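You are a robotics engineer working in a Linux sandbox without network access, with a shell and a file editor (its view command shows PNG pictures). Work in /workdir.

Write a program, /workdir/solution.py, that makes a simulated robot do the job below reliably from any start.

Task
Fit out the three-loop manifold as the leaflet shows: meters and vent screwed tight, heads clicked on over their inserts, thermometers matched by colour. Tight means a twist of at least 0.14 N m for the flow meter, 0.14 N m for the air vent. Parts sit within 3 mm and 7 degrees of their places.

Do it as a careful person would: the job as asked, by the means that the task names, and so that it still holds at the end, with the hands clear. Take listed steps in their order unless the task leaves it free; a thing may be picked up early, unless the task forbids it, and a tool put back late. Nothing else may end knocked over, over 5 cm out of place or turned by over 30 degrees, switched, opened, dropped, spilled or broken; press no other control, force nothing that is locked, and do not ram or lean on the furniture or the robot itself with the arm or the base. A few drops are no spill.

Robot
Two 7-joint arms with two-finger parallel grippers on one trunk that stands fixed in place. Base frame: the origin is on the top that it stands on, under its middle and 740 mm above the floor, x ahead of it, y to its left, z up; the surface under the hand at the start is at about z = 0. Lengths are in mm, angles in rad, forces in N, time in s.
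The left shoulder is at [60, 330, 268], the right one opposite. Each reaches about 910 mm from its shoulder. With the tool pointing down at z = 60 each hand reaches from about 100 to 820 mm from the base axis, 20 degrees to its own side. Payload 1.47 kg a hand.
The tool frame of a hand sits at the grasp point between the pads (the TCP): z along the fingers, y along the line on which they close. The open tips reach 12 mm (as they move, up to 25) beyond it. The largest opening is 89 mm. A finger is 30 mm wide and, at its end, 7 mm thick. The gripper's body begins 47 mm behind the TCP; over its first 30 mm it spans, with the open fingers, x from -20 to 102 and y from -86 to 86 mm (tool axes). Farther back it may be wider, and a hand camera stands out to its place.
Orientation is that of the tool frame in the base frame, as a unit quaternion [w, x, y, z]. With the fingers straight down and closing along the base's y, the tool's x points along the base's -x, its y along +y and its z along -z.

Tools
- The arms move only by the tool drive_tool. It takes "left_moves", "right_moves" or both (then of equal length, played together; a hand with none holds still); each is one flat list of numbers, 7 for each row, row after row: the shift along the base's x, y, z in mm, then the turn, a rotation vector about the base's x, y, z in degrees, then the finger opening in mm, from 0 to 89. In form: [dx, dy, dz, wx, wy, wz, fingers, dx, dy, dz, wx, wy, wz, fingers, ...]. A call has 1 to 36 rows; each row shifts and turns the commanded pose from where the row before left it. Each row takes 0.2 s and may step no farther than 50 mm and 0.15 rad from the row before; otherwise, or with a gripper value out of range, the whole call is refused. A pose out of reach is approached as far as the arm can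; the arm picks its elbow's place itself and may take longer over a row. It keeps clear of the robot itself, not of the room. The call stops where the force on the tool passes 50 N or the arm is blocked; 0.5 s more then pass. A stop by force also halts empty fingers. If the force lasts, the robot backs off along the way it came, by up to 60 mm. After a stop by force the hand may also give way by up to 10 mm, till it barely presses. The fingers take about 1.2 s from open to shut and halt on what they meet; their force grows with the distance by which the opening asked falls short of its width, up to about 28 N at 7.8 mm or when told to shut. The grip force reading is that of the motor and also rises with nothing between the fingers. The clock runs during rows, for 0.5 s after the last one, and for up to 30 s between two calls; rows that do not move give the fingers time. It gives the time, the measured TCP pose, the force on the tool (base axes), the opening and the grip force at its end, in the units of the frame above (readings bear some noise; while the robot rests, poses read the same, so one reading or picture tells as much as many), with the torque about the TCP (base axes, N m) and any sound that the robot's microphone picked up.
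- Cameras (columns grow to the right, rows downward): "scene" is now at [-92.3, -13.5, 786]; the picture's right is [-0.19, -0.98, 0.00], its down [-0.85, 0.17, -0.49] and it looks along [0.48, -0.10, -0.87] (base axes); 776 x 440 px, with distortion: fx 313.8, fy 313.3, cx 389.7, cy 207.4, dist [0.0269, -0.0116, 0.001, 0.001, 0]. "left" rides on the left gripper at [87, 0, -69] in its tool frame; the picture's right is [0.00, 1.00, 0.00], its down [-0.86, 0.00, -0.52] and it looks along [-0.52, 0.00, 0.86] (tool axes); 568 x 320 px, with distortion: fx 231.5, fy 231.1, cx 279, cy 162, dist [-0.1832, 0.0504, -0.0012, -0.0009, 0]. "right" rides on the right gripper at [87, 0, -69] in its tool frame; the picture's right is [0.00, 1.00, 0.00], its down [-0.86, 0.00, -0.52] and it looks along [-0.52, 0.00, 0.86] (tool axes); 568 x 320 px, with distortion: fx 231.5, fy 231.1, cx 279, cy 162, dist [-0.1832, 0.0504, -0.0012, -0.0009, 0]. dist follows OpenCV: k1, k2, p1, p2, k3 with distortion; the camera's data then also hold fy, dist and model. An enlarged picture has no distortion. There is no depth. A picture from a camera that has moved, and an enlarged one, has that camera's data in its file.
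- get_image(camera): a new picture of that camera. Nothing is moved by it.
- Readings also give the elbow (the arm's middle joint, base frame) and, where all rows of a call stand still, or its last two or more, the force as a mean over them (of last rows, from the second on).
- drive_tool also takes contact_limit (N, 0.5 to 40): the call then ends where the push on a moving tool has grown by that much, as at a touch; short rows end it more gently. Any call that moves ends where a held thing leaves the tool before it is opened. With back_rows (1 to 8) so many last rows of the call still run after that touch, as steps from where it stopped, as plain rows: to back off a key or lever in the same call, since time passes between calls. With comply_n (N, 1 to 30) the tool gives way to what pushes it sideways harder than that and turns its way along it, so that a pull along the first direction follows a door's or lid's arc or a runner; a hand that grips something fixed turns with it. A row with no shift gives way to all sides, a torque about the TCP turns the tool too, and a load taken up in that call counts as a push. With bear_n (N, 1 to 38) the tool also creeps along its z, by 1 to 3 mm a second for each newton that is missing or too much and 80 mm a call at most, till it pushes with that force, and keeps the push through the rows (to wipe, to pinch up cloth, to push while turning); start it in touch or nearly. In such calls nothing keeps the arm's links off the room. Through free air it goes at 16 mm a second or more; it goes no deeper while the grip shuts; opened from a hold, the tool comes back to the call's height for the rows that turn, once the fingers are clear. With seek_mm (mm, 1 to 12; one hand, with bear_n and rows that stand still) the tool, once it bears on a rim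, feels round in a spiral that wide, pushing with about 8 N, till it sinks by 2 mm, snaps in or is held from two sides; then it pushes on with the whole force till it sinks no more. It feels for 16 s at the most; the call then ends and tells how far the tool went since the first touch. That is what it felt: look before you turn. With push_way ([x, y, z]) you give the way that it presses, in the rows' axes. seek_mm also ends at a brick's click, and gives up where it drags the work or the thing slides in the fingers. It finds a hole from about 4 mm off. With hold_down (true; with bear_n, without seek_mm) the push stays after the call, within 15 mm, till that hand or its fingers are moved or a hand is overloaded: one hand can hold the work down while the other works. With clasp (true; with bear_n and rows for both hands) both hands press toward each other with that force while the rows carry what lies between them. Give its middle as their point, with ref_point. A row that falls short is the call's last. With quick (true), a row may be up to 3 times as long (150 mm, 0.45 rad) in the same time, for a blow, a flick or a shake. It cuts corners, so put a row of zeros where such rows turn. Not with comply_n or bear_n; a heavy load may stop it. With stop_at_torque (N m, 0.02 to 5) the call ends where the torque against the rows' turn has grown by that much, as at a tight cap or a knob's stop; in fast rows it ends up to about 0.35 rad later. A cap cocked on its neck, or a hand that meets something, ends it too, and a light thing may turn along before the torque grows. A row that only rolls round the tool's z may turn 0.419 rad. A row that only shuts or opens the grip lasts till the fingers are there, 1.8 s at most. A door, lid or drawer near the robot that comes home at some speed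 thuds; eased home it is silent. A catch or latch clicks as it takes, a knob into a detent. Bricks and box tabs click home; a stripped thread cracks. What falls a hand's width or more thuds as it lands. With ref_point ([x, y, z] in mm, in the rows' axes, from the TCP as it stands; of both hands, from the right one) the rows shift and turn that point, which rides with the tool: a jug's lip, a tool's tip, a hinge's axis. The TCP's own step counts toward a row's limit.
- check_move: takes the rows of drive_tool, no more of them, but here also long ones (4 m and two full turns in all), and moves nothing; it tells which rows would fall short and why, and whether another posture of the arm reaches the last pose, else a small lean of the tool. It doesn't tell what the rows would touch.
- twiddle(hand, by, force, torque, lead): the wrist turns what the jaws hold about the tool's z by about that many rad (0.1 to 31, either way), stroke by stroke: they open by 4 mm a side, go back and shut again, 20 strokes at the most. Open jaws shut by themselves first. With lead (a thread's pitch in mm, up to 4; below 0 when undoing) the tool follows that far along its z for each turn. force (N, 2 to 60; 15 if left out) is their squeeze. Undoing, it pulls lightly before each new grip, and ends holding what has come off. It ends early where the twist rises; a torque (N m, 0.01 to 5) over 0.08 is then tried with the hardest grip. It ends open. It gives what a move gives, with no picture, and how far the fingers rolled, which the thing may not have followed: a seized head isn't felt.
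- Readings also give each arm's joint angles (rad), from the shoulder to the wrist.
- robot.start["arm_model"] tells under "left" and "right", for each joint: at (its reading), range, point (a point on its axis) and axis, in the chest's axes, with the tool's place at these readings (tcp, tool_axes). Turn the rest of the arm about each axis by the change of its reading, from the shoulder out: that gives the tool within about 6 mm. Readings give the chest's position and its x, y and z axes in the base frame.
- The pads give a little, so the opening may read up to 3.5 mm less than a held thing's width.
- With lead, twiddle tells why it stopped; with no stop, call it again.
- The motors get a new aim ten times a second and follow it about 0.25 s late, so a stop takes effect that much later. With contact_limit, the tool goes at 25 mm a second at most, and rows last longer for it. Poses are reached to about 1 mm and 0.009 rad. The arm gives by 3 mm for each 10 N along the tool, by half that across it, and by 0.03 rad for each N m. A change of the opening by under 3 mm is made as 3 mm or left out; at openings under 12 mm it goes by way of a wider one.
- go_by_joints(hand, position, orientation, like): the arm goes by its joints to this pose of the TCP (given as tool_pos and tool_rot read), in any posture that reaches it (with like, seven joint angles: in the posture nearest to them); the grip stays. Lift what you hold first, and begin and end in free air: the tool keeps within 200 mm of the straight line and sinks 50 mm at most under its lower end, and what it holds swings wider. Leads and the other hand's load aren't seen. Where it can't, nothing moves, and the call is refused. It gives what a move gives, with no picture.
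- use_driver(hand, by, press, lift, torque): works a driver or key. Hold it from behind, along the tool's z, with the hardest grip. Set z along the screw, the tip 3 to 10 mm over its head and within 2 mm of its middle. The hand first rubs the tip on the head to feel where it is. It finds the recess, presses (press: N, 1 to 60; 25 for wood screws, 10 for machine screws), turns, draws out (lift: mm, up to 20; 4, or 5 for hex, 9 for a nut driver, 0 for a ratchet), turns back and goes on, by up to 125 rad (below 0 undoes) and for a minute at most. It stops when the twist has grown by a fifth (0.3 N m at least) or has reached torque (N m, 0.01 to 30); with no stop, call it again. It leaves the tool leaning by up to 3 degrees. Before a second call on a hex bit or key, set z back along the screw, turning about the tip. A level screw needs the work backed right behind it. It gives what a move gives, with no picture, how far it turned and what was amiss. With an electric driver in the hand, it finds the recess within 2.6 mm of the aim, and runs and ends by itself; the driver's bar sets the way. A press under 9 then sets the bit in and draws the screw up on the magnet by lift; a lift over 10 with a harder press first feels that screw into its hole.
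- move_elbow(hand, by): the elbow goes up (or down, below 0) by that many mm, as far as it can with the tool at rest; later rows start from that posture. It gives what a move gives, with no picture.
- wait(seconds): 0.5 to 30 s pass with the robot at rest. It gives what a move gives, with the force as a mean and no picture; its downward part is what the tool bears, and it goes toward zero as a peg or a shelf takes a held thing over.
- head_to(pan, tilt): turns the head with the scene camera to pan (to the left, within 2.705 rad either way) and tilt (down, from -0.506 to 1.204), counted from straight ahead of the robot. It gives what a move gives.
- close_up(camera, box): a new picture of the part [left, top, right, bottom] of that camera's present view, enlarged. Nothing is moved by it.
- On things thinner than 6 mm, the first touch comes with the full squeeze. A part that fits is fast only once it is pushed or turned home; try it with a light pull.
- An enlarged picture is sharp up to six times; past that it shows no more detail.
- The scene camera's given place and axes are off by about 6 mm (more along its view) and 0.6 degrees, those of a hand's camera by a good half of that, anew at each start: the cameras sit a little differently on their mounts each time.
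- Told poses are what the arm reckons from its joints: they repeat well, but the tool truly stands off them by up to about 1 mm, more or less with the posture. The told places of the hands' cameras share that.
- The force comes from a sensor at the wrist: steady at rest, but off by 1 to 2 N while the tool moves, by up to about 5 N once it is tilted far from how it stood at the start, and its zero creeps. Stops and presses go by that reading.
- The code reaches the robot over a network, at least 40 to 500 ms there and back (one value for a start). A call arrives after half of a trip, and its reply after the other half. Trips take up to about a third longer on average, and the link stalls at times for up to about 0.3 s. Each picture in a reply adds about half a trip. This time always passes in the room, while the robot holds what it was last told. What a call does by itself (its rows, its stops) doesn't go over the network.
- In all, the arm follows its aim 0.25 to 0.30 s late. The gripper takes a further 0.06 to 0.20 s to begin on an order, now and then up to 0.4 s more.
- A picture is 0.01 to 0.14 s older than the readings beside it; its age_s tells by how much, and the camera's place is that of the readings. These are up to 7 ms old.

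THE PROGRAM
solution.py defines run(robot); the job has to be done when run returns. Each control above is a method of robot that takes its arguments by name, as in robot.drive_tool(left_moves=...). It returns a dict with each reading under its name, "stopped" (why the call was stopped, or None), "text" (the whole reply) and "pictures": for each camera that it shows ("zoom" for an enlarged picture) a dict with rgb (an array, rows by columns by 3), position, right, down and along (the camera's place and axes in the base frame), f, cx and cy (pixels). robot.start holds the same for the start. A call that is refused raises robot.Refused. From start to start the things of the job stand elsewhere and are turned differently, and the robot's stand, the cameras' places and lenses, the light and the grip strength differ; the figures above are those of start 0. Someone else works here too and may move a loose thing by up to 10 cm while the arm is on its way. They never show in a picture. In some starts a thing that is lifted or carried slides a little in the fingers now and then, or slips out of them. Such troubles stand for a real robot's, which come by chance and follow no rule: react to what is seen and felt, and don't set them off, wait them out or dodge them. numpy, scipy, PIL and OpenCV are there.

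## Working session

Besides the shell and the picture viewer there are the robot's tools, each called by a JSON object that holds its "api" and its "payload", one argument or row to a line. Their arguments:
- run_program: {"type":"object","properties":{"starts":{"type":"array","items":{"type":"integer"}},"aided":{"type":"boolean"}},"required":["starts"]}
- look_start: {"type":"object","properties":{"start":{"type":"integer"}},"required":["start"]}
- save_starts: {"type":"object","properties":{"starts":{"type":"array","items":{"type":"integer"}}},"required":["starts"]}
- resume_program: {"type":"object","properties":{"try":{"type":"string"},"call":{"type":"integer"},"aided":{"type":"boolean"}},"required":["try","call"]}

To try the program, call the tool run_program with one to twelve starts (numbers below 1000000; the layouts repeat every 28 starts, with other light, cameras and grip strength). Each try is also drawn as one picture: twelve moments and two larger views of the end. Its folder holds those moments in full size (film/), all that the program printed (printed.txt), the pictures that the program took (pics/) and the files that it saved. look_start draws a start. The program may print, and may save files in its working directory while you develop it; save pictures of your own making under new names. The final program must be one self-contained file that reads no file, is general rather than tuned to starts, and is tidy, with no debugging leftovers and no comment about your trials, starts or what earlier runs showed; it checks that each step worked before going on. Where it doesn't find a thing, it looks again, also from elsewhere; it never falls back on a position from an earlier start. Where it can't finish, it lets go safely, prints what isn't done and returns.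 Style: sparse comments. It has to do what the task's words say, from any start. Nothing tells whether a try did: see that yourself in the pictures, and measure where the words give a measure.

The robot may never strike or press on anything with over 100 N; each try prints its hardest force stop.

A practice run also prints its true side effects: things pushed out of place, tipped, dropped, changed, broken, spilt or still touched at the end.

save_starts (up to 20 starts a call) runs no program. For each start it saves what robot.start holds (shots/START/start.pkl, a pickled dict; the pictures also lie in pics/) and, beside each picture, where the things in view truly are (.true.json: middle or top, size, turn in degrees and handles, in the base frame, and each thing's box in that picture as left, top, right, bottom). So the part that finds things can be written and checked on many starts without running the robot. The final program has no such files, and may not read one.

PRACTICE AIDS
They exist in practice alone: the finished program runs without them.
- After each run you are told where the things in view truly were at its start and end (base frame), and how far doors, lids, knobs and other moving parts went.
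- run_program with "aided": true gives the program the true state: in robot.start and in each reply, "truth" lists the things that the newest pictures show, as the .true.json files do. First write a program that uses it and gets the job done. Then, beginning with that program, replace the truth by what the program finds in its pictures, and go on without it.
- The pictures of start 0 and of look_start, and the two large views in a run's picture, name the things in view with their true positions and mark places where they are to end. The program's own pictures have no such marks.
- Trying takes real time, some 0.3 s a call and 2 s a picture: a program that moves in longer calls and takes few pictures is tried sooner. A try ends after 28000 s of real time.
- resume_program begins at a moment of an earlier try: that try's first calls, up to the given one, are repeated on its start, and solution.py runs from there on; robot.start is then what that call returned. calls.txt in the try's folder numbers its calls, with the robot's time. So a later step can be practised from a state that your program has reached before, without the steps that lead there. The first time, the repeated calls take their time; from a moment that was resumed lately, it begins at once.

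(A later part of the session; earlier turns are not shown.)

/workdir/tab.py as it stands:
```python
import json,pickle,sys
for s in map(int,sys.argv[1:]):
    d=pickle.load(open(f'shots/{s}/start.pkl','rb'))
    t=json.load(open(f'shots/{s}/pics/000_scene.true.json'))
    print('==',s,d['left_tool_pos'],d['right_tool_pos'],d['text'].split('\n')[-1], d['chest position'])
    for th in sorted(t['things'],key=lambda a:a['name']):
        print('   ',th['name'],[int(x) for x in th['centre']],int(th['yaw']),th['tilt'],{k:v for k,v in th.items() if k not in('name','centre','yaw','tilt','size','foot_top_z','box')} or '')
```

```bash
cd /workdir && cat src/1_base.py src/6_scene.py
```

```text
"""Fits out the three-loop manifold: meters, vent, inserts, heads, thermometers.

Lengths are in mm, angles in rad. Parts are found and measured by fitting their
shapes to camera pictures; a part that lies is stood up first, then taken from
above and set into its port.
"""
from contextlib import suppress
from dataclasses import dataclass, replace
from functools import cache, cached_property
from itertools import islice

import cv2
import numpy as np
from scipy.optimize import least_squares
from scipy.sparse.csgraph import dijkstra
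from scipy.spatial.transform import Rotation

HANDS = ("left", "right")
X, Y, Z = np.eye(3)
DOWN = np.diag([-1.0, 1.0, -1.0])
rad = np.radians
norm = np.linalg.norm


class Trouble(Exception):
    """A step did not work; the caller looks again and tries anew."""


class Impasse(Trouble):
    """A trouble that trying anew is unlikely to mend."""


# ---------------------------------------------------------------- geometry

def vec(*values):
    return np.array(values, float)


def unit(v):
    return v / np.maximum(norm(v, axis=-1, keepdims=True), 1e-9)


def turn(rotvec):
    return Rotation.from_rotvec(rotvec).as_matrix()


def rotvec(R):
    return Rotation.from_matrix(R).as_rotvec()


def spin(axis, angle):
    """Rotations about y (axis 1) or z (axis 2) for an array of angles."""
    angle = np.asarray(angle, float)
    c, s = np.cos(angle), np.sin(angle)
    one, nil = np.ones_like(c), np.zeros_like(c)
    if axis == 2:
        cells = [c, -s, nil, s, c, nil, nil, nil, one]
    else:
        cells = [c, nil, s, nil, one, nil, -s, nil, c]
    return np.stack(cells, -1).reshape(angle.shape + (3, 3))


def between(a, b):
    """The least rotation that takes unit vector a to unit vector b."""
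    normal = np.cross(a, b)
    if norm(normal) < 1e-9:
        return np.eye(3) if a @ b > 0 else turn(np.pi * unit(np.cross(a, vec(0.6, 0.8, 0.01))))
    return turn(unit(normal) * np.arctan2(norm(normal), a @ b))


def angle_of(a, b):
    return np.arccos(np.clip(a @ b, -1, 1))


def heading(azimuth, tilt):
    return vec(np.sin(tilt) * np.cos(azimuth), np.sin(tilt) * np.sin(azimuth), np.cos(tilt))


def grid(*axes):
    return np.stack(np.meshgrid(*axes, indexing="ij"), -1).reshape(-1, len(axes)).astype(float)


def sigmoid(x):
    return 0.5 + 0.5 * np.tanh(0.5 * x)


class Shape:
    """A box, or a cylinder about its own z, with a signed distance."""

    def __init__(self, centre, R, half, is_round=False):
        self.centre, self.R = np.asarray(centre, float), R
        self.half, self.is_round = np.asarray(half, float), is_round
        self.extent = np.abs(R) @ self.half

    def moved(self, p, R):
        return Shape(p + R @ self.centre, R @ self.R, self.half, self.is_round)

    def distance(self, points):
        q = np.abs((points - self.centre) @ self.R)
        if self.is_round:
            d = np.stack([np.hypot(q[:, 0], q[:, 1]), q[:, 2]], 1) - self.half[1:]
        else:
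            d = q - self.half
        return norm(np.maximum(d, 0), axis=1) + np.minimum(d.max(1), 0)


def box(xs, ys, zs):
    bounds = np.sort(np.array([xs, ys, zs], float))
    return Shape(bounds.mean(1), np.eye(3), np.diff(bounds)[:, 0] / 2)


def rod(a, b, radius):
    a, b = np.asarray(a, float), np.asarray(b, float)
    return Shape((a + b) / 2, between(Z, unit(b - a)), (radius, radius, norm(b - a) / 2), True)


def distance(shapes, points, limit):
    """Signed distance of points (..., 3) to the nearest shape, capped at limit."""
    flat = points.reshape(-1, 3)
    result = np.full(len(flat), float(limit))
    if len(flat):
        low, high = flat.min(0), flat.max(0)
        x, y, z = np.ascontiguousarray(flat.T)
        for shape in shapes:
            a, b = shape.centre - shape.extent - limit, shape.centre + shape.extent + limit
            if (a > high).any() or (b < low).any():
                continue
            near = np.flatnonzero((z < b[2]) & (y > a[1]) & (y < b[1]) & (x > a[0]) & (x < b[0]))
            if len(near):
                result[near] = np.minimum(result[near], shape.distance(flat[near]))
    return result.reshape(points.shape[:-1])


def hidden(shapes, points, eye, margin=0.0, start=2.0, reach=160.0, count=28):
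    """Which points have one of the shapes between them and the eye."""
    steps = np.geomspace(start + 6, reach, count) - 6
    rays = points[:, None] + unit(eye - points)[:, None] * steps[:, None]
    return (distance(shapes, rays, max(margin, 0) + 1) < margin).any(1)


# ---------------------------------------------------------------- the kit

BRASS, RED, BLUE, PALE, GLASS, DARK, WOOD, TABLE, PAPER, LIGHT = range(10)


class Lathe:
    """A turned part: tiers (from, to, radius, lower and upper chamfer, colour) along z."""

    def __init__(self, tiers, face=None, bore=0, seams=()):
        self.tiers, self.seams = tiers, seams
        self.length = tiers[-1][1]
        self.radius = max(tier[2] for tier in tiers)
        self.shapes = [rod(Z * z0, Z * z1, r) for z0, z1, r, *_ in tiers]
        line, colours = ([(0, 0), (bore, 0)], [DARK]) if bore else ([(0, 0)], [])
        for k, (z0, z1, r, low, high, colour) in enumerate(tiers):
            ledge = tiers[k - 1][5] if k and tiers[k - 1][2] > r else colour
            corners = [(r - low, z0), (r, z0 + low), (r, z1 - high), (r - high, z1)]
            for corner, paint in zip(corners, (ledge, colour, colour, colour)):
                if corner != line[-1]:
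                    line.append(corner)
                    colours.append(paint)
        for r, paint in ([(face[0], colour), (0, face[1])] if face else [(0, colour)]):
            line.append((r, self.length))
            colours.append(paint)
        self.line, self.colours = np.array(line, float), colours
        self.slopes = unit(np.diff(self.line, axis=0))
        self.sprites = self.draw_sprites()

    def draw_sprites(self, count=72):
        """For 25 angles off the axis: even samples of what is seen (from the middle), their colours and the area."""
        patches = []
        for k, (dr, dz) in enumerate(self.slopes):
            length = norm(self.line[k + 1] - self.line[k])
            rings = int(length / 2.5) + 1
            share, angle = grid((np.arange(rings) + 0.5) / rings, np.arange(0, 2 * np.pi, np.pi / 16)).T
            r, z = (self.line[k] + share[:, None] * (self.line[k + 1] - self.line[k])).T
            patches.append((np.stack([r * np.cos(angle), r * np.sin(angle), z], 1), r * np.pi / 16 * length / rings,
                            np.stack([dz * np.cos(angle), dz * np.sin(angle), 0 * z - dr], 1),
                            np.full(len(z), self.colours[k])))
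        points, areas, normals, colours = (np.concatenate(column) for column in zip(*patches))
        sprites = []
        for tilt in np.linspace(0, np.pi, 25):
            toward = heading(0, tilt)
            covered = self.contains(points[:, None] + np.geomspace(1, 60, 16)[:, None] * toward, 0.3).any(1)
            total = np.cumsum(areas * np.maximum(normals @ toward, 0) * ~covered)
            chosen = np.searchsorted(total, total[-1] * (np.arange(1, count + 1) * 0.618034 % 1))
            sprites.append((points[chosen] - Z * self.length / 2, colours[chosen], total[-1]))
        return [np.array(column) for column in zip(*sprites)]

    def rest_height(self, up):
        """The height of the middle over a level top, where up is the axis's upward part."""
        up = np.asarray(up)[..., None]
        r, z = self.line.T
        return (r * np.sqrt(np.maximum(1 - up ** 2, 0)) - (z - self.length / 2) * up).max(-1)

    def contains(self, points, margin):
        radius = np.interp(points[..., 2], self.line[:, 1] + 1e-6 * np.arange(len(self.line)), self.line[:, 0])
        return np.hypot(points[..., 0], points[..., 1]) < radius - margin

    def surface(self, step):
        """Points on the outside of the part."""
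        rings = []
        for z0, z1, r, *_ in self.tiers:
            angles = np.linspace(0, 2 * np.pi, max(6, int(2 * np.pi * r / step)), endpoint=False)
            a, z = grid(angles, np.linspace(z0, z1, int((z1 - z0) / step) + 2)).T
            rings.append(np.stack([r * np.cos(a), r * np.sin(a), z], 1))
        return np.vstack(rings)

    def outline(self, eye, step):
        """Edges seen from the eye: points, tangents, ways to their own side, colours."""
        rho, phi = np.hypot(eye[0], eye[1]), np.arctan2(eye[1], eye[0])
        found = []

        def add(r, z, angle, tangent, inward, colour):
            out = np.stack([np.cos(angle), np.sin(angle), 0 * angle], 1)
            frame = np.stack([out, np.cross(Z, out), 0 * out + Z], 1)
            points = out * np.reshape(r, (-1, 1)) + Z * np.reshape(z, (-1, 1))
            found.append((points, tangent @ frame, inward @ frame, np.full(len(out), colour)))

        for k, (dr, dz) in enumerate(self.slopes):
            (r0, z0), (r1, z1) = self.line[k:k + 2]
            lift = dz * r0 + dr * (eye[2] - z0)
            if z1 - z0 > 2.5 and abs(lift) < dz * rho:
                t = np.linspace(0.1, 0.9, int((z1 - z0) / step) + 1)
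                for side in (1, -1):
                    angle = phi + side * np.arccos(lift / (dz * rho)) + 0 * t
                    add(r0 + t * (r1 - r0), z0 + t * (z1 - z0), angle, vec(dr, 0, dz), -X, self.colours[k])
            if k == 0:
                continue
            pr, pz = self.slopes[k - 1]
            angle = np.linspace(0, 2 * np.pi, int(2 * np.pi * r0 / step) + 6, endpoint=False)
            before, after = (b * (rho * np.cos(angle - phi) - r0) > a * (eye[2] - z0)
                             for a, b in ((pr, pz), (dr, dz)))
            convex = pr * dz - pz * dr > 1e-6
            border = before & after & (self.colours[k - 1] != self.colours[k] or z0 in self.seams)
            add(r0, z0, angle[border | (convex & before & ~after)], Y, -vec(pr, 0, pz), self.colours[k - 1])
            add(r0, z0, angle[convex & after & ~before], Y, vec(dr, 0, dz), self.colours[k])
        edges = [np.concatenate(column) for column in zip(*found)]
        rays = edges[0][:, None] + unit(eye - edges[0])[:, None] * np.geomspace(1, 70, 24)[:, None]
        seen = ~self.contains(rays, 0.3).any(1)
        return [column[seen] for column in edges]


class Wires:
    """Fixed edges: circles that face up and straight lines."""

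    def __init__(self, circles=(), lines=(), shapes=()):
        self.circles, self.lines, self.shapes = circles, lines, shapes

    def outline(self, eye, step):
        found = []
        for centre, r, side, colour in self.circles:
            angle = np.linspace(0, 2 * np.pi, int(2 * np.pi * r / step) + 6, endpoint=False)
            out = np.stack([np.cos(angle), np.sin(angle), 0 * angle], 1)
            found.append((centre + r * out, np.cross(Z, out), side * out, np.full(len(out), colour)))
        for a, b, inward, colour in self.lines:
            t = np.linspace(0.04, 0.96, int(norm(b - a) / step / 3) + 3)[:, None]
            found.append((a + t * (b - a), unit(b - a) + 0 * t, inward + 0 * t, np.full(len(t), colour)))
        edges = [np.concatenate(column) for column in zip(*found)]
        seen = ~hidden(self.shapes, edges[0], eye, -0.5)
        return [column[seen] for column in edges]


# ---------------------------------------------------------------- finding the manifold and what stands round it

def best_place(view, marks, places):
    """Of places (x, y, yaw), the one at which marks (colour, weight, points) fit the picture best."""
    R, p = spin(2, places[:, 2]), places * (1, 1, 0)
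    score = sum(weight * view.share(colour, carried(points, p, R)).mean(1) for colour, weight, points in marks)
    return places[score.argmax()], score.max()


def search_place(view, marks, xs, ys, yaws):
    place, _ = best_place(view, marks, grid(np.arange(*xs, 8), np.arange(*ys, 8), rad(np.arange(*yaws, 3))))
    fine = np.linspace(-1, 1, 9)
    place, score = best_place(view, marks, place + grid(8 * fine, 8 * fine, 0.06 * fine))
    return place * (1, 1, 0), spin(2, place[2]), score


def spot_manifold(view):
    mouths = np.array([mouth for kind, mouth in PORTS if kind in RIMS])
    marks = [(RED, 1, grid((31, 46, 61), [199], [95])), (BLUE, 1, grid((-61, -46, -31), [199], [75])),
             (BRASS, 1, np.vstack([mouths - 3 * Z, [(46, 175, 78), (-46, 175, 58)]])),
             (PALE, 0.5, grid([46], (-100, -32, 32, 100, 112), [80])),
             (PALE, 0.5, grid([-46], (-130, -100, -32, 32, 100), [60])),
             (WOOD, 0.5, grid([-92], np.arange(-170, 225, 30), [12])),
             (TABLE, 0.5, np.vstack([grid([-110], np.arange(-170, 225, 30), [0]), grid((-90, -60), (-194, 243), [0])]))]
    return search_place(view, marks, (150, 480), (-420, 380), (-21, 22))


def spot_leaflet(view):
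    """The leaflet stands like a tent; gives its shapes, thickened by what the place may be off."""
    depth, width, height = LEAFLET

    def face(ys, shares):
        y, share = grid(ys, shares).T
        return np.stack([depth * (share - 1), y, height * share], 1)

    across, sides, up = np.linspace(-0.9, 0.9, 12) * width, vec(-1, 1), (0.05, 0.15, 0.25, 0.35, 0.45)
    inside = [face(across, (0.02, 0.05)), face(sides * (width - 7), up), face(across, np.linspace(0.1, 0.9, 6))]
    outside = [grid((-depth - 7, -depth - 14), across, [0]), face(sides * (width + 9), up)]
    marks = [(PAPER, 1, points) for points in inside] + [(PAPER, -1, points) for points in outside]
    marks.append((TABLE, 0.5, outside[0]))
    p, R, _ = search_place(view, marks, (420, 760), (-450, 450), (-30, 31))
    lean = np.arctan2(depth, height)
    half = (5, width + 8, np.hypot(depth, height) / 2 + 3)
    shapes = [Shape((side * depth / 2, 0, height / 2), spin(1, -side * lean), half) for side in (-1, 1)]
    shapes += [box((-share * depth, share * depth), (-width - 8, width + 8), (0, (1 - share) * height + 5))
               for share in (1, 0.7, 0.4)]
    return [shape.moved(p, R) for shape in shapes]


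def spot_clutter(view):
    """The staple carton and the coil of pipe, where they are in sight."""
    shapes = []
    across, along = np.linspace(-48, 48, 5), np.linspace(-73, 73, 7)
    top, rim = grid(across, along, [70]), np.vstack([grid((-48, 48), along, [70]), grid(across, (-73, 73), [70])])
    beside = np.vstack([grid([64], along, [70]), grid([-66], along, [0])])
    ends = grid(across, (-90, 90), [70])
    marks = [(WOOD, 1, top), (WOOD, -0.3, beside), (TABLE, 0.2, beside),
             (LIGHT, 2, rim), (LIGHT, -1.3, beside), (LIGHT, -0.7, ends)]
    p, R, score = search_place(view, marks, (450, 760), (-750, 750), (-24, 25))
    if score > 1.0:
        shapes.append(box((-67, 67), (-92, 92), (0, 74)).moved(p, R))
    ring = heading(np.linspace(0, 2 * np.pi, 24, endpoint=False), np.full(24, np.pi / 2)).T
    marks = [(RED, 0.5, ring * 110 + 22 * Z), (RED, 0.5, ring * 124 + 22 * Z), (RED, -0.5, ring * 75 + 22 * Z)]
    p, _, score = search_place(view, marks, (400, 800), (-800, 800), (0, 1))
    if score > 0.25:
        shapes += [rod(p + 120 * a + 25 * Z, p + 120 * b + 25 * Z, 27) for a, b in zip(ring[::2], np.roll(ring, -3, 0)[::2])]
    return shapes


def fit_manifold(views, p, R):
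    """Fits the manifold's place and the mounts of the hand cameras to the ports' rims in the views."""
    rims = [(mouth, RIMS[kind]) for kind, mouth in PORTS if kind in RIMS]
    start = np.concatenate([p[:2], [rotvec(R)[2]], np.zeros(12 + 2 * len(views))])
    sigma = np.concatenate([(15, 15, 0.05), (3, 3, 5, 0.006, 0.006, 0.006) * 2, np.full(2 * len(views), 0.5)])

    def place(x):
        return vec(*x[:2], 0), spin(2, x[2])

    def mount(x, hand):
        return x[3:9] if hand == HANDS[0] else x[9:15]

    def misses(x):
        p, R = place(x)
        return np.array([(views[k].project(p + R @ mouth, views[k].mounted(mount(x, views[k].camera))) - uv)
                         / views[k].scale(p + mouth) + x[15 + 2 * k:17 + 2 * k] for k, mouth, uv in sightings])

    x = start
    for span in (20, 4):
        sightings = []
        for k, view in enumerate(views):
            view.remount(mount(x, view.camera))
            for mouth, radii in rims:
                expected = p + R @ mouth
                if view.shows(view.project(expected), 20):
                    centre, score = find_rim(view, expected, radii, span)
                    if score > 0.3:
                        sightings.append((k, mouth, view.project(centre)))
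        if len(sightings) < 3 * len(views):
            raise Trouble("the manifold's ports are not to be seen")
        for loss in ("soft_l1", "cauchy"):
            x = least_squares(lambda y: np.concatenate([misses(y).ravel() / 0.6, (y - start) / sigma / 2]), x,
                              loss=loss, x_scale=sigma).x
        p, R = place(x)
    if np.median(norm(misses(x), axis=1)) > 0.6:
        raise Trouble("the manifold's ports do not fit its shape")
    return p, R, {hand: mount(x, hand) for hand in HANDS}
```

```bash
cd /workdir && cat dev/harness.py dev/logs.py dev/top.py dev/ed.py dev/evaldumps.py; cat /tmp/v.py
```

```text
# ---- dev harness
import pickle as _pk, time as _tm, traceback as _tb, os as _os
_LOG = open('log.txt', 'w'); _S = dict(truth=[], pic=0, n=0, link=None); _os.makedirs('dump', exist_ok=True)
def L(*a):
    t = _S['link'].state['t'] if _S['link'] else 0
    print(f"{t:6.1f} #{_S['n']}", *a, file=_LOG, flush=True)
def _r(v, d=1): return np.round(np.asarray(v, float), d).tolist()
def _sh(s): return (s.centre, s.R, s.half, s.is_round)
def _vw(v): return dict(camera=v.camera, told=v.told, f=v.f, centre=v.centre, jpg=cv2.imencode('.png', v.raw)[1], eye=v.eye, R=v.R, gain=v.gain_, blinds=[_sh(s) for s in v.blinds], truth=v.truth_)
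def _pt(p): return (p.kind.name, p.p, p.axis, p.score, p.at_rest, p.sightings)
def _dump(tag, **k):
    name = f"{tag}_{_S['n']}_{len(_os.listdir('dump'))}"; _pk.dump(k, open(f'dump/{name}.pkl', 'wb')); return name
def _true(name, c, truth=None):
    T = [t for t in (truth or _S['truth']) if t['name'] == name]
    if not T: return 'T?'
    t = min(T, key=lambda t: norm(np.subtract(t['centre'], c)))
    return f"err {_r(c - np.array(t['centre']))} Ttilt {t['tilt']}"
def _ps(p, truth=None): return f"{p.kind.name} {_r(p.middle, 0)} tilt {np.degrees(angle_of(p.axis, Z)):.0f} sc {p.score:.2f} n{p.sightings} rest{int(p.at_rest)} {_true(p.kind.name, p.middle, truth)}"
_call = Link.call
def _c(self, name, **k):
    _S['link'] = self
    q0 = k.get('like') and self.state[k['hand'] + '_joint angles']; t0 = self.state['t']
    try: r = _call(self, name, **k)
    except Trouble as e: L('  REFUSED', k.get('hand'), str(e)[-45:], 'from', q0 and _r(q0, 3), 'to', q0 and _r(k['like'], 3)); raise
    if q0:
        q1 = r[k['hand'] + '_joint angles']; odd = np.abs(np.subtract(q1, k['like'])).max() > 0.6
        if odd or r['stopped']: L('    go_by', 'ODD' * int(odd), k['hand'][0], r[k['hand'] + '_tool_pos'], 'from', _r(q0, 3), 'to', _r(k['like'], 3), _r(q1, 2) if odd else '', f"dt {r['t'] - t0:.1f} dq {np.abs(np.subtract(q1, q0)).max():.1f}", r['stopped'] or '')
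    _S['n'] += 1
    if r.get('truth') and r.get('pictures'): _S['truth'] = r['truth']
    h = k.get('hand') or ('left' if 'left_moves' in k else 'right' if 'right_moves' in k else None)
    ex = [l[:110] for l in r['text'].split('\n') if l.startswith(('stopped', 'heard', 'fingers rolled', 'strokes')) or 'went since' in l]
    if name == 'check_move':
        if 'every row' not in r['text']: L('  check', r['text'][:300])
    elif h and not q0 and (ex or not _S.get('quiet')):
        mv = k.get(h + '_moves'); d = _r(np.reshape(mv, (-1, 7)).sum(0)[:6]) if mv else ''
        L('   ', name[:5], h[0], d, {a: b for a, b in k.items() if a not in ('hand', 'position', 'orientation', 'like') and 'moves' not in a} or '', '->', r[h + '_tool_pos'], 'gap', r[h + '_finger_gap'], 'F', r[h + '_ft_force'], ex or '')
    return r
Link.call = _c
_bal = View.balance
def _b(self, gain): self.gain_ = np.array(gain); self.truth_ = getattr(self, 'truth_', _S['truth']); _bal(self, gain)
View.balance = _b
_fp = find_parts
def find_parts(views, known, supports, dice, near=None):
    t0 = _tm.process_time(); out = _fp(views, known, supports, dice, near); truth = [t for v in views for t in v.truth_]
    L('FIND', len(views), near and _r(near[0], 0), f'{_tm.process_time() - t0:.1f}s', _dump('find', views=[_vw(v) for v in views], known=[_sh(s) for s in known], supports=[_sh(s) for s in supports], near=near, out=[_pt(p) for p in out]))
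    for p in out: L('      ', _ps(p, truth))
    return out
_fh = find_holder
def find_holder(half, views, known, before=None):
    s, h = _fh(half, views, known, before); L('HOLDER', _r(half), f'{s:.2f}', _r(h.centre), f'{np.degrees(rotvec(h.R)[2]):.0f}', _true('valve holder' if half[0] > 50 else 'meter holder', h.centre, [t for v in views for t in v.truth_])); return s, h
_fm = fit_manifold
def fit_manifold(views, p, R):
    o = _fm(views, p, R); L('MANIFOLD', len(views), _r(p), _r(o[0]), _r(np.degrees(rotvec(o[1])[2])), {h: _r(m * (1, 1, 1, 57, 57, 57), 2) for h, m in o[2].items()}); return o
_fo = fit_hold
def fit_hold(hold, view, p, R):
    global fit_edges
    fe = fit_edges; fits = []
    def spy(*a, **k): f = fe(*a, **k); fits.append(f); return f
    fit_edges = spy
    try: new = _fo(hold, view, p, R)
    finally: fit_edges = fe
    m = lambda h: h.part_at(p, R)[0] + h.part_at(p, R)[1][:, 2] * h.kind.body.length / 2
    L('HOLD', hold.kind.name, 'sup', _r([f.support for f in fits], 2), 'n', fits[0].count, 'dfoot', _r(new.part_at(p, R)[0] - hold.part_at(p, R)[0]), 'dang', _r(np.degrees(angle_of(new.R[2], hold.R[2]))), 'before', _true(hold.kind.name, m(hold)), 'after', _true(hold.kind.name, m(new)), 'tilt', _r(np.degrees(angle_of(new.part_at(p, R)[1][:, 2], Z))),
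      _dump('hold', view=_vw(view), p=p, R=R, hold=(hold.kind.name, hold.p, hold.R, hold.width), new=(new.p, new.R)))
    return new
def _wrap(cls, name, show):
    f = getattr(cls, name)
    def g(self, *a, **k):
        L(name.upper(), show(self, *a, **k))
        try: out = f(self, *a, **k)
        except Trouble as e: L('!!', name, e); raise
        if isinstance(out, float): L('  =', name, round(out, 1))
        return out
    setattr(cls, name, g)
_tl = lambda R: f"tilt {np.degrees(np.arccos(-R[2, 2])):.0f}"
_wrap(Fitter, 'take', lambda s, part, g: f"{_ps(part)} arm {g.arm.hand} cost {g.cost:.1f} w {g.hold.width} firm {g.hold.is_firm} open {g.opening} at {_r(g.stand.p)} {_tl(g.stand.R)} set {_r(g.setting.p)} {_tl(g.setting.R)}")
_wrap(Fitter, 'fetch', lambda s, port, n: f"{port.kind.name} {n}")
_wrap(Fitter, 'set_in', lambda s, arm, port, st: _r(port.mouth))
_wrap(Fitter, 'put_down', lambda s, *a: '')
_wrap(Fitter, 'unblock', lambda s, *a: '')
_wrap(Fitter, 'let_go', lambda s, arm: f"foot {_r(s.held_part(arm).p)}")
_wrap(Fitter, 'enter', lambda s, arm, port: _r(port.mouth))
_wrap(Arm, 'hover', lambda s, st: f"{s.hand} {_r(st.p, 0)} {_tl(st.R)}")
_wrap(Fitter, 'fasten', lambda s, port: port.kind.name)
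_wrap(Fitter, 'feel', lambda s, arm, port, t: _tl(arm.pose[1]))
_wrap(Fitter, 'recover', lambda s: '')
_wrap(Bench, 'search', lambda s, kind: kind.name)
_pr = Arm.press
def _p(self, force, depth):
    _S['quiet'] = True; tr = []; dr = self.drive; p0, f0 = self.pose[0], self.force
    def spy(*a, **k): r = dr(*a, **k); tr.append((self.pose[0] - p0, self.force - f0, self.gap)); return r
    self.drive = spy
    try: out = _pr(self, force, depth)
    finally: del self.drive; _S['quiet'] = False
    if tr: L('PRESS', self.hand[0], force, _r(depth), 'snap' * out, 'Fz', [int(f[2]) for _, f, _ in tr], 'lat', _r(max(norm(f[:2]) for _, f, _ in tr)), 'drift', _r(max(norm(p[:2]) for p, _, _ in tr)), 'sunk', _r(-tr[-1][0][2]), 'gap', tr[-1][2])
    return out
Arm.press = _p
_pl = Fitter.plan
def _pn(self, part, holds, goals_for):
    t0 = _tm.process_time(); g = _pl(self, part, holds, goals_for); b = _S['bench'] = self.bench
    L('PLAN', part.kind.name, len(holds), f'cost {g.cost:.1f} {_tm.process_time() - t0:.1f}s', _dump('plan', part=_pt(part), parts=[_pt(p) for p in b.parts], ports=[(p.kind.name, p.mouth, p.part and _pt(p.part), p.is_done) for p in b.ports], manifold=[_sh(s) for s in b.manifold], clutter=[_sh(s) for s in b.clutter], holders=[_sh(s) for s in b.holders], overview=_vw(b.overview), span=b.span, state={k: v for k, v in b.link.state.items() if k.startswith(('left_', 'right_'))}) if g.cost > 4 else '')
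    return g
Fitter.plan = _pn
_tr = Arm.travel
def _t(self, goal):
    t0 = _S['link'].state['t'] if _S['link'] else 0; _S['quiet'] = True
    try: _tr(self, goal)
    except Trouble as e: L('!! travel', self.hand, e, 'from', _r(self.joints, 3), 'to', _r(goal, 3), _r(link_frames(self.hand, goal)[7][0], 0)); raise
    finally: _S['quiet'] = False
    d = np.abs(self.joints - goal).max()
    L('    TRAVEL', 'ODD' * int(d > .4), self.hand[0], _r(self.pose[0], 0), f"dev {d:.2f} dt {_S['link'].state['t'] - t0:.1f}", *((_r(goal, 2), _r(self.joints, 2)) if d > .2 else ()))
Arm.travel = _t
_rf = refine
def refine(part, views, blinds):
    out = _rf(part, views, blinds)
    import sys
    if sys._getframe(1).f_code.co_name != 'identify':
        L('LAST', _ps(out), 'shift', _r(out.middle - part.middle), _dump('last', views=[_vw(v) for v in views], part=_pt(part), out=_pt(out), blinds=[_sh(s) for s in blinds]))
    return out
_run = run
def run(robot):
    t0 = _tm.time()
    try: _run(robot)
    except Exception: L(_tb.format_exc()); print(_tb.format_exc()[-900:])
    b = _S.get('bench')
    if b and b.ports:
        _S['link'].call('get_image', camera='scene'); bad = []
        for port in b.ports:
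            c = port.foot(port.kind.seat) + Z * port.kind.body.length / 2
            T = [t for t in _S['truth'] if t['name'] == port.kind.name and norm(c - t['centre']) < 30]
            L('END', port.kind.name, [(_r(t['centre'] - c), t['tilt']) for t in T])
            if T and (norm(T[0]['centre'] - c) > 2 or T[0]['tilt'] > 3): bad.append((port.kind.name, _r(T[0]['centre'] - c), T[0]['tilt']))
        if bad: print('OFF', bad)
    print(f"sim {_S['link'].state['t']:.0f} real {_tm.time() - t0:.0f} cpu {_tm.process_time():.0f}")
import sys; sys.path.insert(0,'/workdir/dev')
from util import *
exec(load_src('9'))
NAMES={k.name:k for k in KINDS}
def mkview(d):
    p,R=d['told']; v=View(dict(position=p,right=R[:,0],down=R[:,1],along=R[:,2],f=d['f'],cx=d['centre'][0],cy=d['centre'][1],rgb=cv2.imdecode(d['jpg'],1)),d['camera'],d['gain'],np.zeros(6),[Shape(*s) for s in d['blinds']])
    v.eye,v.R,v.truth=d['eye'],d['R'],d['truth']; return v
def dump(run,name):
    return pickle.load(open(glob.glob(f'/workdir/runs/{run}/dump/{name}*.pkl')[0],'rb'))
def mkpart(t): return Part(NAMES[t[0]],*t[1:])
class FakeRobot:
    def __init__(s,state): s.start=state
def mkfitter(d):
    f=Fitter(FakeRobot(d['state'])); b=f.bench
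    b.manifold,b.clutter,b.holders=([Shape(*s) for s in d[k]] for k in ('manifold','clutter','holders'))
    b.parts=[mkpart(t) for t in d['parts']]; b.overview=mkview(d['overview'])
    b.ports=[Port(NAMES[n],m,p and mkpart(p),done) for n,m,p,done in d['ports']]
    ys=[s.centre[1] for s in b.holders+b.manifold+TRUNK]+[p.middle[1] for p in b.parts]; b.span=d.get('span') or (min(ys)+40,max(ys)-40)
    return f,min(b.parts,key=lambda p:norm(p.p-d['part'][1]))
def topview(b,c,R=130,hand=None,extra=()):
    xs=c[0]+np.linspace(R,-R,390); ys=c[1]+np.linspace(R,-R,390); im=np.zeros((390,390,3),'u1')+40
    for sh,col in ((b.manifold+TRUNK[:3]+TRUNK[4::2]+[s for p in b.ports if p.part for s in p.part.shapes],(1,1,1)),(b.clutter,(1,.6,.6)),(b.holders,(.4,.8,1)),([s for p in b.parts for s in p.shapes],(.3,.3,1)),(list(extra),(.3,1,.3))):
        for z in range(3,100,6):
            m=distance(sh,grid(xs,ys,[z]),1).reshape(390,390)<0
            im[m]=(.5*im[m]+.5*np.array(col)*(90+1.6*z)).astype('u1')
    if hand is not None:
        for x,y,z,r in hand:
            if z<110: cv2.circle(im,(int((c[1]+R-y)*195/R),int((c[0]+R-x)*195/R)),int(r*195/R),(0,255-int(z),0),1)
    return im
def rep(a,b):
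    global s
    assert s.count(a)==1,(s.count(a),a); s=s.replace(a,b)
def cut(a,b,new):
    global s
    i=s.index(a); j=s.index(b,i); s=s[:i]+new+s[j:]
def op(n):
    global s,f
    f='/workdir/src/'+n+'.py' if '/' not in n else n; s=open(f).read()
def cl(): open(f,'w').write(s)
exec(open('/workdir/dev/logs.py').read())
from multiprocessing import Pool
def one(f):
    d=pickle.load(open(f,'rb')); out=[]
    if 'overview' not in d: return None
    for lim in LIMS:
        JOINT_LOW[5],JOINT_LOW[2],JOINT_HIGH[2]=lim[0],-lim[1],lim[1]
        ft,part=mkfitter(d); b=ft.bench
        port=next((p for p in b.ports if p.kind is part.kind and not p.is_done),None)
        if port is None: return None
        goals=port_goals(port.foot(port.kind.entry))
        g=ft.plan(part,side_holds(part.kind),lambda a:goals); a=ft.plan_aside(part) if g.cost>3.5 else g
        best=g if g.cost<=a.cost+DETOUR else a
        out.append(f"{g.cost:.1f}/{a.cost:.1f}"+(f" q6 {best.stand.q[5]:.1f} q3 {best.stand.q[2]:.1f}" if best.arm else ''))
    return f[14:].replace('/dump',''),part.kind.name,part.middle.round().tolist(),out
LIMS=[(-.9,1.8),(.3,1.8),(.3,1.3)]
seen={}
for f in sorted(sum([glob.glob(f'/workdir/runs/{a}*/dump/plan*') for a in sys.argv[1:]],[])):
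    d=pickle.load(open(f,'rb')); seen.setdefault((f.split('/')[3],d['part'][0],tuple((d['part'][1]/25).round())),f)
with Pool(2) as P:
    for r in P.imap(one,list(seen.values())):
        if r: print(*r,flush=True)
exec(open('/workdir/dev/logs.py').read()); exec(open('/workdir/dev/top.py').read())
ims=[]
for run,n in (('025_start8','plan_151_10'),('025_start9','plan_265_22'),('025_start9','plan_302_25'),('031_start16','plan_531_45'),('025_start2','plan_151_7'),('031_start16','plan_471_31')):
    f,p=mkfitter(dump(run,n)); ims.append(topview(f.bench,p.middle))
    if run=='025_start8':
        f.bench.parts=[q for q in f.bench.parts if q is p or norm(q.middle-p.middle)>80]; print('without B',f.plan_aside(p).cost)
tile(ims,3)
```

View /tmp/m.png

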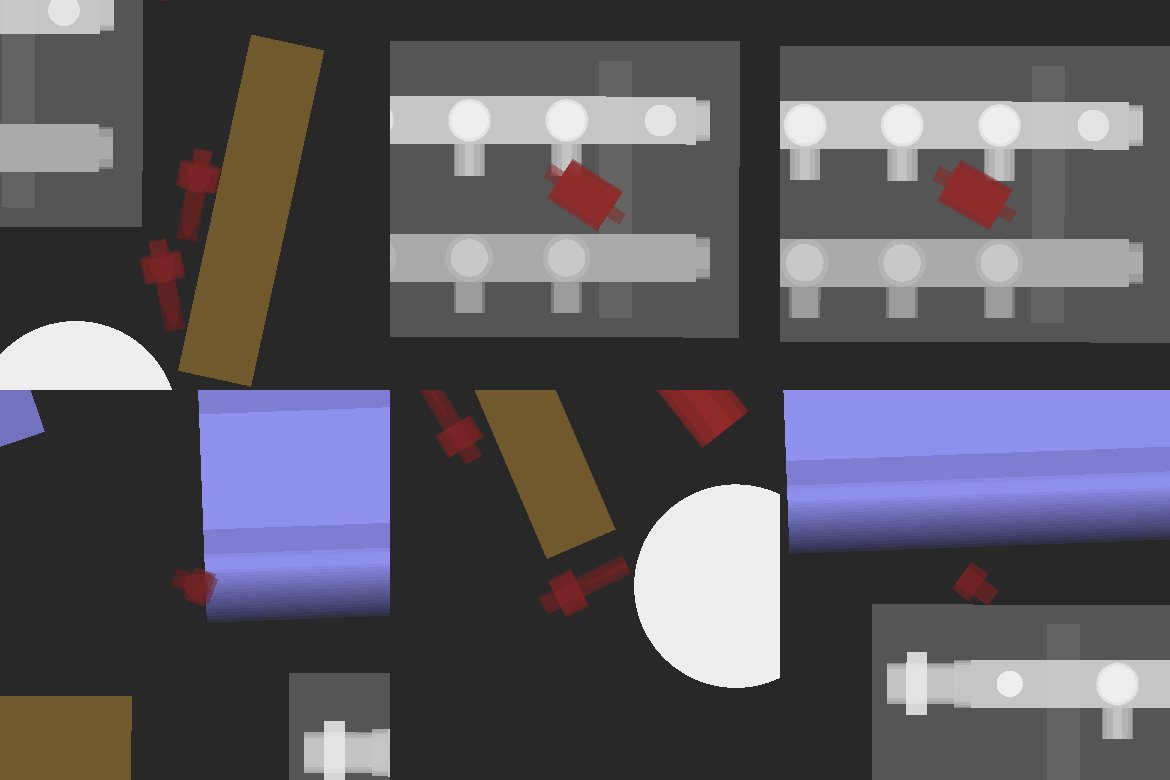

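```bash
cd /workdir; nproc; free -g
```

```text
2
               total        used        free      shared  buff/cache   available
Mem:               3           0           3           0           0           3
Swap:              0           0           0
```

```bash
cd /workdir && for s in 10 11 12 13 14 15 16 17 18 19 20 24; do echo "== $s: travels $(grep -c '    TRAVEL' runs/031_start$s/log.txt) odd $(grep -c 'TRAVEL ODD' runs/031_start$s/log.txt) fail $(grep -c '!! travel' runs/031_start$s/log.txt) check $(grep -c '  check ' runs/031_start$s/log.txt) refused $(grep -c REFUSED runs/031_start$s/log.txt) goODD $(grep -c 'go_by ODD' runs/031_start$s/log.txt)"; done; for s in 13 14 19 20; do grep -h -E '!! travel|TRAVEL ODD|go_by|REFUSED|  check ' runs/031_start$s/log.txt | cut -c1-260 | head -14; echo; done
```

```text
== 10: travels 27 odd 1 fail 65 check 199 refused 3 goODD 0
== 11: travels 97 odd 1 fail 0 check 0 refused 0 goODD 0
== 12: travels 124 odd 2 fail 1 check 0 refused 0 goODD 0
== 13: travels 97 odd 3 fail 1 check 0 refused 0 goODD 0
== 14: travels 122 odd 1 fail 4 check 5 refused 2 goODD 0
== 15: travels 196 odd 0 fail 0 check 0 refused 0 goODD 0
== 16: travels 118 odd 1 fail 2 check 0 refused 0 goODD 0
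== 17: travels 112 odd 1 fail 0 check 0 refused 0 goODD 0
== 18: travels 136 odd 2 fail 0 check 0 refused 2 goODD 1
== 19: travels 110 odd 3 fail 13 check 0 refused 3 goODD 1
== 20: travels 107 odd 3 fail 3 check 4 refused 0 goODD 0
== 24: travels 128 odd 3 fail 0 check 5 refused 0 goODD 1
 147.9 #92 !! travel right the right arm has no free way from [-1.941, -0.843, 0.452, 2.721, 0.232, 1.339, 2.295] to [2.065, 1.403, 1.315, 2.976, -0.682, 0.889, -1.443] [99.0, -580.0, 110.0]
 517.3 #202     TRAVEL ODD r [101.0, -581.0, 114.0] dev 1.52 dt 6.4 [-1.73, -0.68, -0.01, 3.04, 0.68, 0.83, -1.88] [-0.89, -1.24, -1.25, 3.02, -0.83, 0.92, -0.86]
1200.6 #498     TRAVEL ODD r [-154.0, -783.0, 223.0] dev 0.41 dt 4.1 [-1.09, 0.01, -0.91, 2.09, -0.05, 0.89, 0.32] [-1.49, 0.01, -0.51, 2.09, -0.06, 0.9, 0.33]
1661.0 #761     TRAVEL ODD l [194.0, -108.0, 190.0] dev 0.55 dt 8.0 [0.72, 0.0, 0.55, 2.15, -0.0, 0.99, -1.34] [1.27, 0.0, 0.0, 2.15, 0.0, 0.98, -1.35]

 192.1 #115   check right hand would fall short: row 21, 22, 23, 24 (row 21: joint 1, 6 at its end (1 is at the shoulder); short by 11.0 mm and 0.07 rad; another posture of the arm reaches the last pose)
 192.1 #116   check right hand would fall short: row 21, 22, 23, 24 (row 21: joint 1, 6 at its end (1 is at the shoulder); short by 11.0 mm and 0.07 rad; another posture of the arm reaches the last pose)
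 192.1 #117   check right hand would fall short: row 20, 21, 22, 23, 24 (row 20: joint 1, 6 at its end (1 is at the shoulder); short by 8.0 mm and 0.052 rad; another posture of the arm reaches the last pose)
 192.1 #117 !! travel right the right arm has no free way from [0.14, 0.164, -0.361, 2.738, 2.313, -0.89, -0.314] to [0.614, 0.346, -0.029, 1.773, 0.054, 1.806, 0.051] [353.0, -119.0, 185.0]
 192.1 #119   check right hand would fall short: row 20, 21, 22, 23, 24 (row 20: joint 1, 6 at its end (1 is at the shoulder); short by 7.0 mm and 0.052 rad; another posture of the arm reaches the last pose)
 192.1 #120   check right hand would fall short: row 20, 21, 22, 23, 24 (row 20: joint 1, 6 at its end (1 is at the shoulder); short by 7.0 mm and 0.052 rad; another posture of the arm reaches the last pose)
 209.7 #126   REFUSED right refused: it found no way there; nothing moved from [1.438, -0.552, -1.08, 1.916, 2.257, -0.56, -2.201] to [-0.395, -0.367, 0.341, 2.323, 1.134, 0.335, -0.696]
 215.9 #127   REFUSED right refused: it found no way there; nothing moved from [2.555, -0.522, -1.318, 1.618, 2.639, -1.655, -2.953] to [0.755, -0.484, -0.073, 2.067, -0.034, 1.558, -0.357]
1133.3 #407 !! travel left the left arm has no free way from [0.824, 0.033, -0.232, 2.337, 0.147, 0.909, -0.049] to [-2.059, 1.366, -1.519, 2.883, 0.485, 1.273, 1.647] [89.0, 140.0, 125.0]
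1133.3 #408 !! travel left the left arm has no free way from [0.824, 0.033, -0.232, 2.337, 0.147, 0.909, -0.049] to [-2.056, 1.403, -1.511, 2.887, 0.518, 1.287, 1.613] [90.0, 140.0, 125.0]
1148.5 #412     TRAVEL ODD l [99.0, 130.0, 124.0] dev 0.67 dt 15.2 [0.17, 0.91, 1.4, 2.25, -0.5, 1.92, -2.53] [0.76, 0.28, 0.73, 2.3, -0.18, 1.7, -3.05]
1834.8 #786 !! travel right the right arm has no free way from [-0.942, -0.595, -0.431, 2.592, -0.096, 1.15, -1.838] to [1.213, 1.191, -1.465, 3.026, 0.712, 0.503, 1.172] [116.0, -622.0, 112.0]

 356.3 #166     go_by ODD r [507.4, -472.4, 129.1] from [-0.26, -0.002, -0.075, 2.463, 0.457, 0.412, -0.044] to [0.619, -0.007, -0.954, 2.464, 0.456, 0.409, -0.051] [-0.26, -0.0, -0.08, 2.46, 0.45, 0.41, -0.04] dt 1.9 dq 0.0 
 389.1 #183 !! travel right the right arm did not get there: stopped in row 8 (right hand): the force on the tool passed its limit at 63 N (the readings are from after the stop); the commanded pose is now the measured one from [1.401, 0.281, -1.628, 2.862, 0.4
 398.4 #189 !! travel right the right arm did not get there: stopped in row 7 (right hand): the force on the tool passed its limit at 78 N (the readings are from after the stop); the commanded pose is now the measured one from [1.367, 0.333, -1.576, 2.841, 0.4
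 407.5 #195   REFUSED right refused: it found no way there; nothing moved from [0.588, 0.195, -1.754, 2.171, 0.564, 0.958, -0.283] to [-0.413, -0.05, -0.69, 2.192, 0.295, 0.874, -0.085]
 409.9 #196   REFUSED right refused: it found no way there; nothing moved from [0.302, 0.517, -2.22, 1.915, 0.401, 1.562, -0.419] to [-1.459, -0.262, -0.137, 1.938, -0.036, 1.464, -0.017]
 412.9 #197   REFUSED right refused: it found no way there; nothing moved from [0.991, 0.67, -2.124, 2.185, 0.62, 1.712, -0.215] to [-0.679, -0.295, -0.156, 2.236, 0.164, 1.454, 0.289]
 415.7 #198     TRAVEL ODD r [297.0, -257.0, 185.0] dev 1.86 dt 17.3 [0.1, -0.33, -0.17, 2.53, 0.36, 1.44, 0.59] [1.77, 0.8, -2.04, 2.46, 0.77, 1.87, 0.05]
 432.0 #207 !! travel right the right arm has no free way from [1.766, 0.798, -2.039, 2.457, 0.777, 1.874, 0.045] to [0.389, -0.827, -0.024, 2.811, -0.019, 1.158, 0.119] [285.0, -244.0, 192.0]
 432.0 #207 !! travel right the right arm has no free way from [1.766, 0.798, -2.039, 2.457, 0.777, 1.874, 0.045] to [0.41, -0.827, -0.043, 2.811, -0.034, 1.158, -0.391] [285.0, -244.0, 192.0]
 432.0 #207 !! travel right the right arm has no free way from [1.766, 0.798, -2.039, 2.457, 0.777, 1.874, 0.045] to [0.368, -0.827, -0.005, 2.811, -0.004, 1.158, 0.628] [285.0, -244.0, 192.0]
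 432.0 #207 !! travel right the right arm has no free way from [1.766, 0.798, -2.039, 2.457, 0.777, 1.874, 0.045] to [0.431, -0.828, -0.062, 2.81, -0.05, 1.159, -0.9] [285.0, -244.0, 192.0]
 432.0 #207 !! travel right the right arm has no free way from [1.766, 0.798, -2.039, 2.457, 0.777, 1.874, 0.045] to [0.347, -0.827, 0.015, 2.811, 0.012, 1.158, 1.138] [285.0, -244.0, 192.0]
 432.0 #207 !! travel right the right arm has no free way from [1.766, 0.798, -2.039, 2.457, 0.777, 1.874, 0.045] to [0.452, -0.829, -0.081, 2.81, -0.065, 1.16, -1.409] [285.0, -244.0, 192.0]
 432.0 #207 !! travel right the right arm has no free way from [1.766, 0.798, -2.039, 2.457, 0.777, 1.874, 0.045] to [0.326, -0.827, 0.034, 2.811, 0.027, 1.158, 1.647] [285.0, -244.0, 192.0]

 131.7 #89     TRAVEL ODD r [130.0, -516.0, 201.0] dev 0.43 dt 6.2 [-0.93, -1.29, -0.34, 2.96, -0.26, 1.32, -0.42] [-1.36, -1.23, 0.02, 2.96, 0.13, 1.29, -0.8]
 143.2 #92   check right hand would fall short: row 33, 34, 35, 36 (row 33: the arm would meet the robot's body; short by 18.0 mm and 0.105 rad; another posture of the arm reaches the last pose)
 143.2 #93   check right hand would fall short: row 19, 20 (row 19: the arm would meet the robot's body; short by 30.0 mm and 0.157 rad; another posture of the arm reaches the last pose)
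 143.2 #94   check right hand would fall short: row 19, 20, 21, 22 (row 19: joint 7 at its end (1 is at the shoulder); short by 27.0 mm and 0.14 rad; another posture of the arm reaches the last pose)
 143.2 #94 !! travel right the right arm has no free way from [-1.358, -1.227, 0.017, 2.964, 0.133, 1.29, -0.801] to [-2.099, -1.362, 1.135, 2.914, -2.398, -0.895, -2.53] [98.0, -499.0, 114.0]
 487.1 #201   check right hand would fall short: row 16 (row 16: joint 4 at its end (1 is at the shoulder); short by 11.0 mm and 0.035 rad; another posture of the arm reaches the last pose)
 500.6 #207 !! travel right the right arm fell short from [-0.688, -0.862, -0.387, 3.163, -1.15, 0.475, 2.335] to [-0.021, -0.119, -0.196, 2.916, 2.4, -0.886, -0.357] [97.0, -500.0, 114.0]
 603.1 #254 !! travel left the left arm has no free way from [1.124, -1.173, 0.178, 2.925, 0.321, 1.346, -1.302] to [-1.992, 1.453, -1.388, 2.923, 0.618, 1.317, 1.613] [103.0, 154.0, 110.0]
1081.3 #448     TRAVEL ODD r [209.0, 2.0, 113.0] dev 0.51 dt 3.3 [1.33, 0.02, -0.16, 2.34, -0.04, 1.04, -0.12] [0.82, 0.02, 0.35, 2.34, -0.04, 1.04, -0.12]
1383.7 #645     TRAVEL ODD r [85.0, -632.0, 112.0] dev 1.18 dt 2.8 [-2.35, 0.3, 0.55, 2.21, 0.32, 1.47, -2.7] [-1.22, 0.34, -0.64, 2.17, 0.55, 1.61, -2.94]
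```

```bash
cd /workdir && python3 tab.py 9 | cut -c1-200 | head -30; python3 tab.py 8 | grep -i -E 'meter|vent' | cut -c1-200; grep -n -E 'air vent' runs/025_start9/log.txt | cut -c1-200 | head -20
```

```text
== 9 [456.2, -78.3, 287.9] [68.2, -730.8, 388.8] head pan, tilt: [-0.4, 1.093] [-0.2, -0.1, 268.1]
    actuator head [382, -563, 27] -122 0 
    actuator head [284, -630, 20] 154 90 
    actuator head [161, -572, 20] 62 90 
    air vent [285, -273, 30] 143 84 
    blue thermometer [247, 198, 20] 88 90 
    flow meter [208, -420, 14] 146 90 
    flow meter [293, -438, 13] -93 100 
    flow meter [338, -495, 45] -90 0 
    manifold leaflet [600, -202, 133] -93 0 
    red thermometer [425, 265, 18] -138 0 
    valve holder [359, 136, 12] -96 0 
    valve insert [155, 151, 15] -95 0 
    valve insert [359, 48, 12] -34 80 
    valve insert [488, 92, 15] 69 157 
    air vent [360, -404, 16] -81 89 
    blue thermometer [240, 230, 22] -90 0 
    flow meter [167, -568, 14] 67 90 
    flow meter [152, -391, 13] -94 100 
    flow meter [213, -410, 13] -162 100 
    meter holder [203, -448, 12] -102 0 
    red thermometer [446, 248, 18] 169 0 
221: 626.2 #246 FETCH air vent 0
222: 626.2 #246 SEARCH air vent
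226: 632.2 #250        air vent [287.0, -278.0, 16.0] tilt 90 sc 0.53 n1 rest1 err [1.9, -4.9, -14.0] Ttilt 84
230: 636.0 #256        air vent [287.0, -273.0, 28.0] tilt 90 sc 0.40 n2 rest1 err [1.5, 0.0, -2.0] Ttilt 84
231: 636.0 #256 SEARCH air vent
234: 638.2 #259        air vent [287.0, -275.0, 16.0] tilt 90 sc 0.61 n1 rest1 err [1.9, -1.5, -14.0] Ttilt 84
238: 641.5 #265        air vent [287.0, -273.0, 28.0] tilt 89 sc 0.53 n2 rest1 err [1.5, -0.0, -2.0] Ttilt 84
239: 641.5 #265 PLAN air vent 1558 cost inf 0.7s plan_265_22
240: 641.5 #265 PLAN air vent 2014 cost 3.4 3.6s 
241: 641.5 #265 TAKE air vent [287.0, -273.0, 28.0] tilt 89 sc 0.53 n2 rest1 err [1.5, -0.0, -2.0] Ttilt 84 arm left cost 3.4 w 52 firm False open 61.0 at [290.7, -272.0, 50.2] tilt 1 set [352.9, 377.
246: 670.4 #279 LAST air vent [285.0, -273.0, 28.0] tilt 89 sc 0.43 n0 rest1 err [-0.3, -0.4, -2.0] Ttilt 84 shift [-1.9, -0.3, 0.0] last_279_23
268: 690.8 #290 FETCH air vent 1
273: 713.6 #302        air vent [290.0, -244.0, 28.0] tilt 89 sc 0.54 n2 rest1 err [0.9, -1.4, -0.0] Ttilt 90
274: 713.6 #302 PLAN air vent 1558 cost inf 0.8s plan_302_25
275: 713.6 #302 PLAN air vent 2014 cost inf 3.9s plan_302_26
280: 713.6 #302 FETCH air vent 2
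284: 722.0 #308        air vent [290.0, -245.0, 28.0] tilt 90 sc 0.52 n2 rest1 err [1.1, -1.6, -0.1] Ttilt 90
285: 722.0 #308 PLAN air vent 1558 cost inf 0.8s plan_308_28
286: 722.0 #308 PLAN air vent 2014 cost inf 4.0s plan_308_29
291: 722.0 #308 FETCH air vent 3
```

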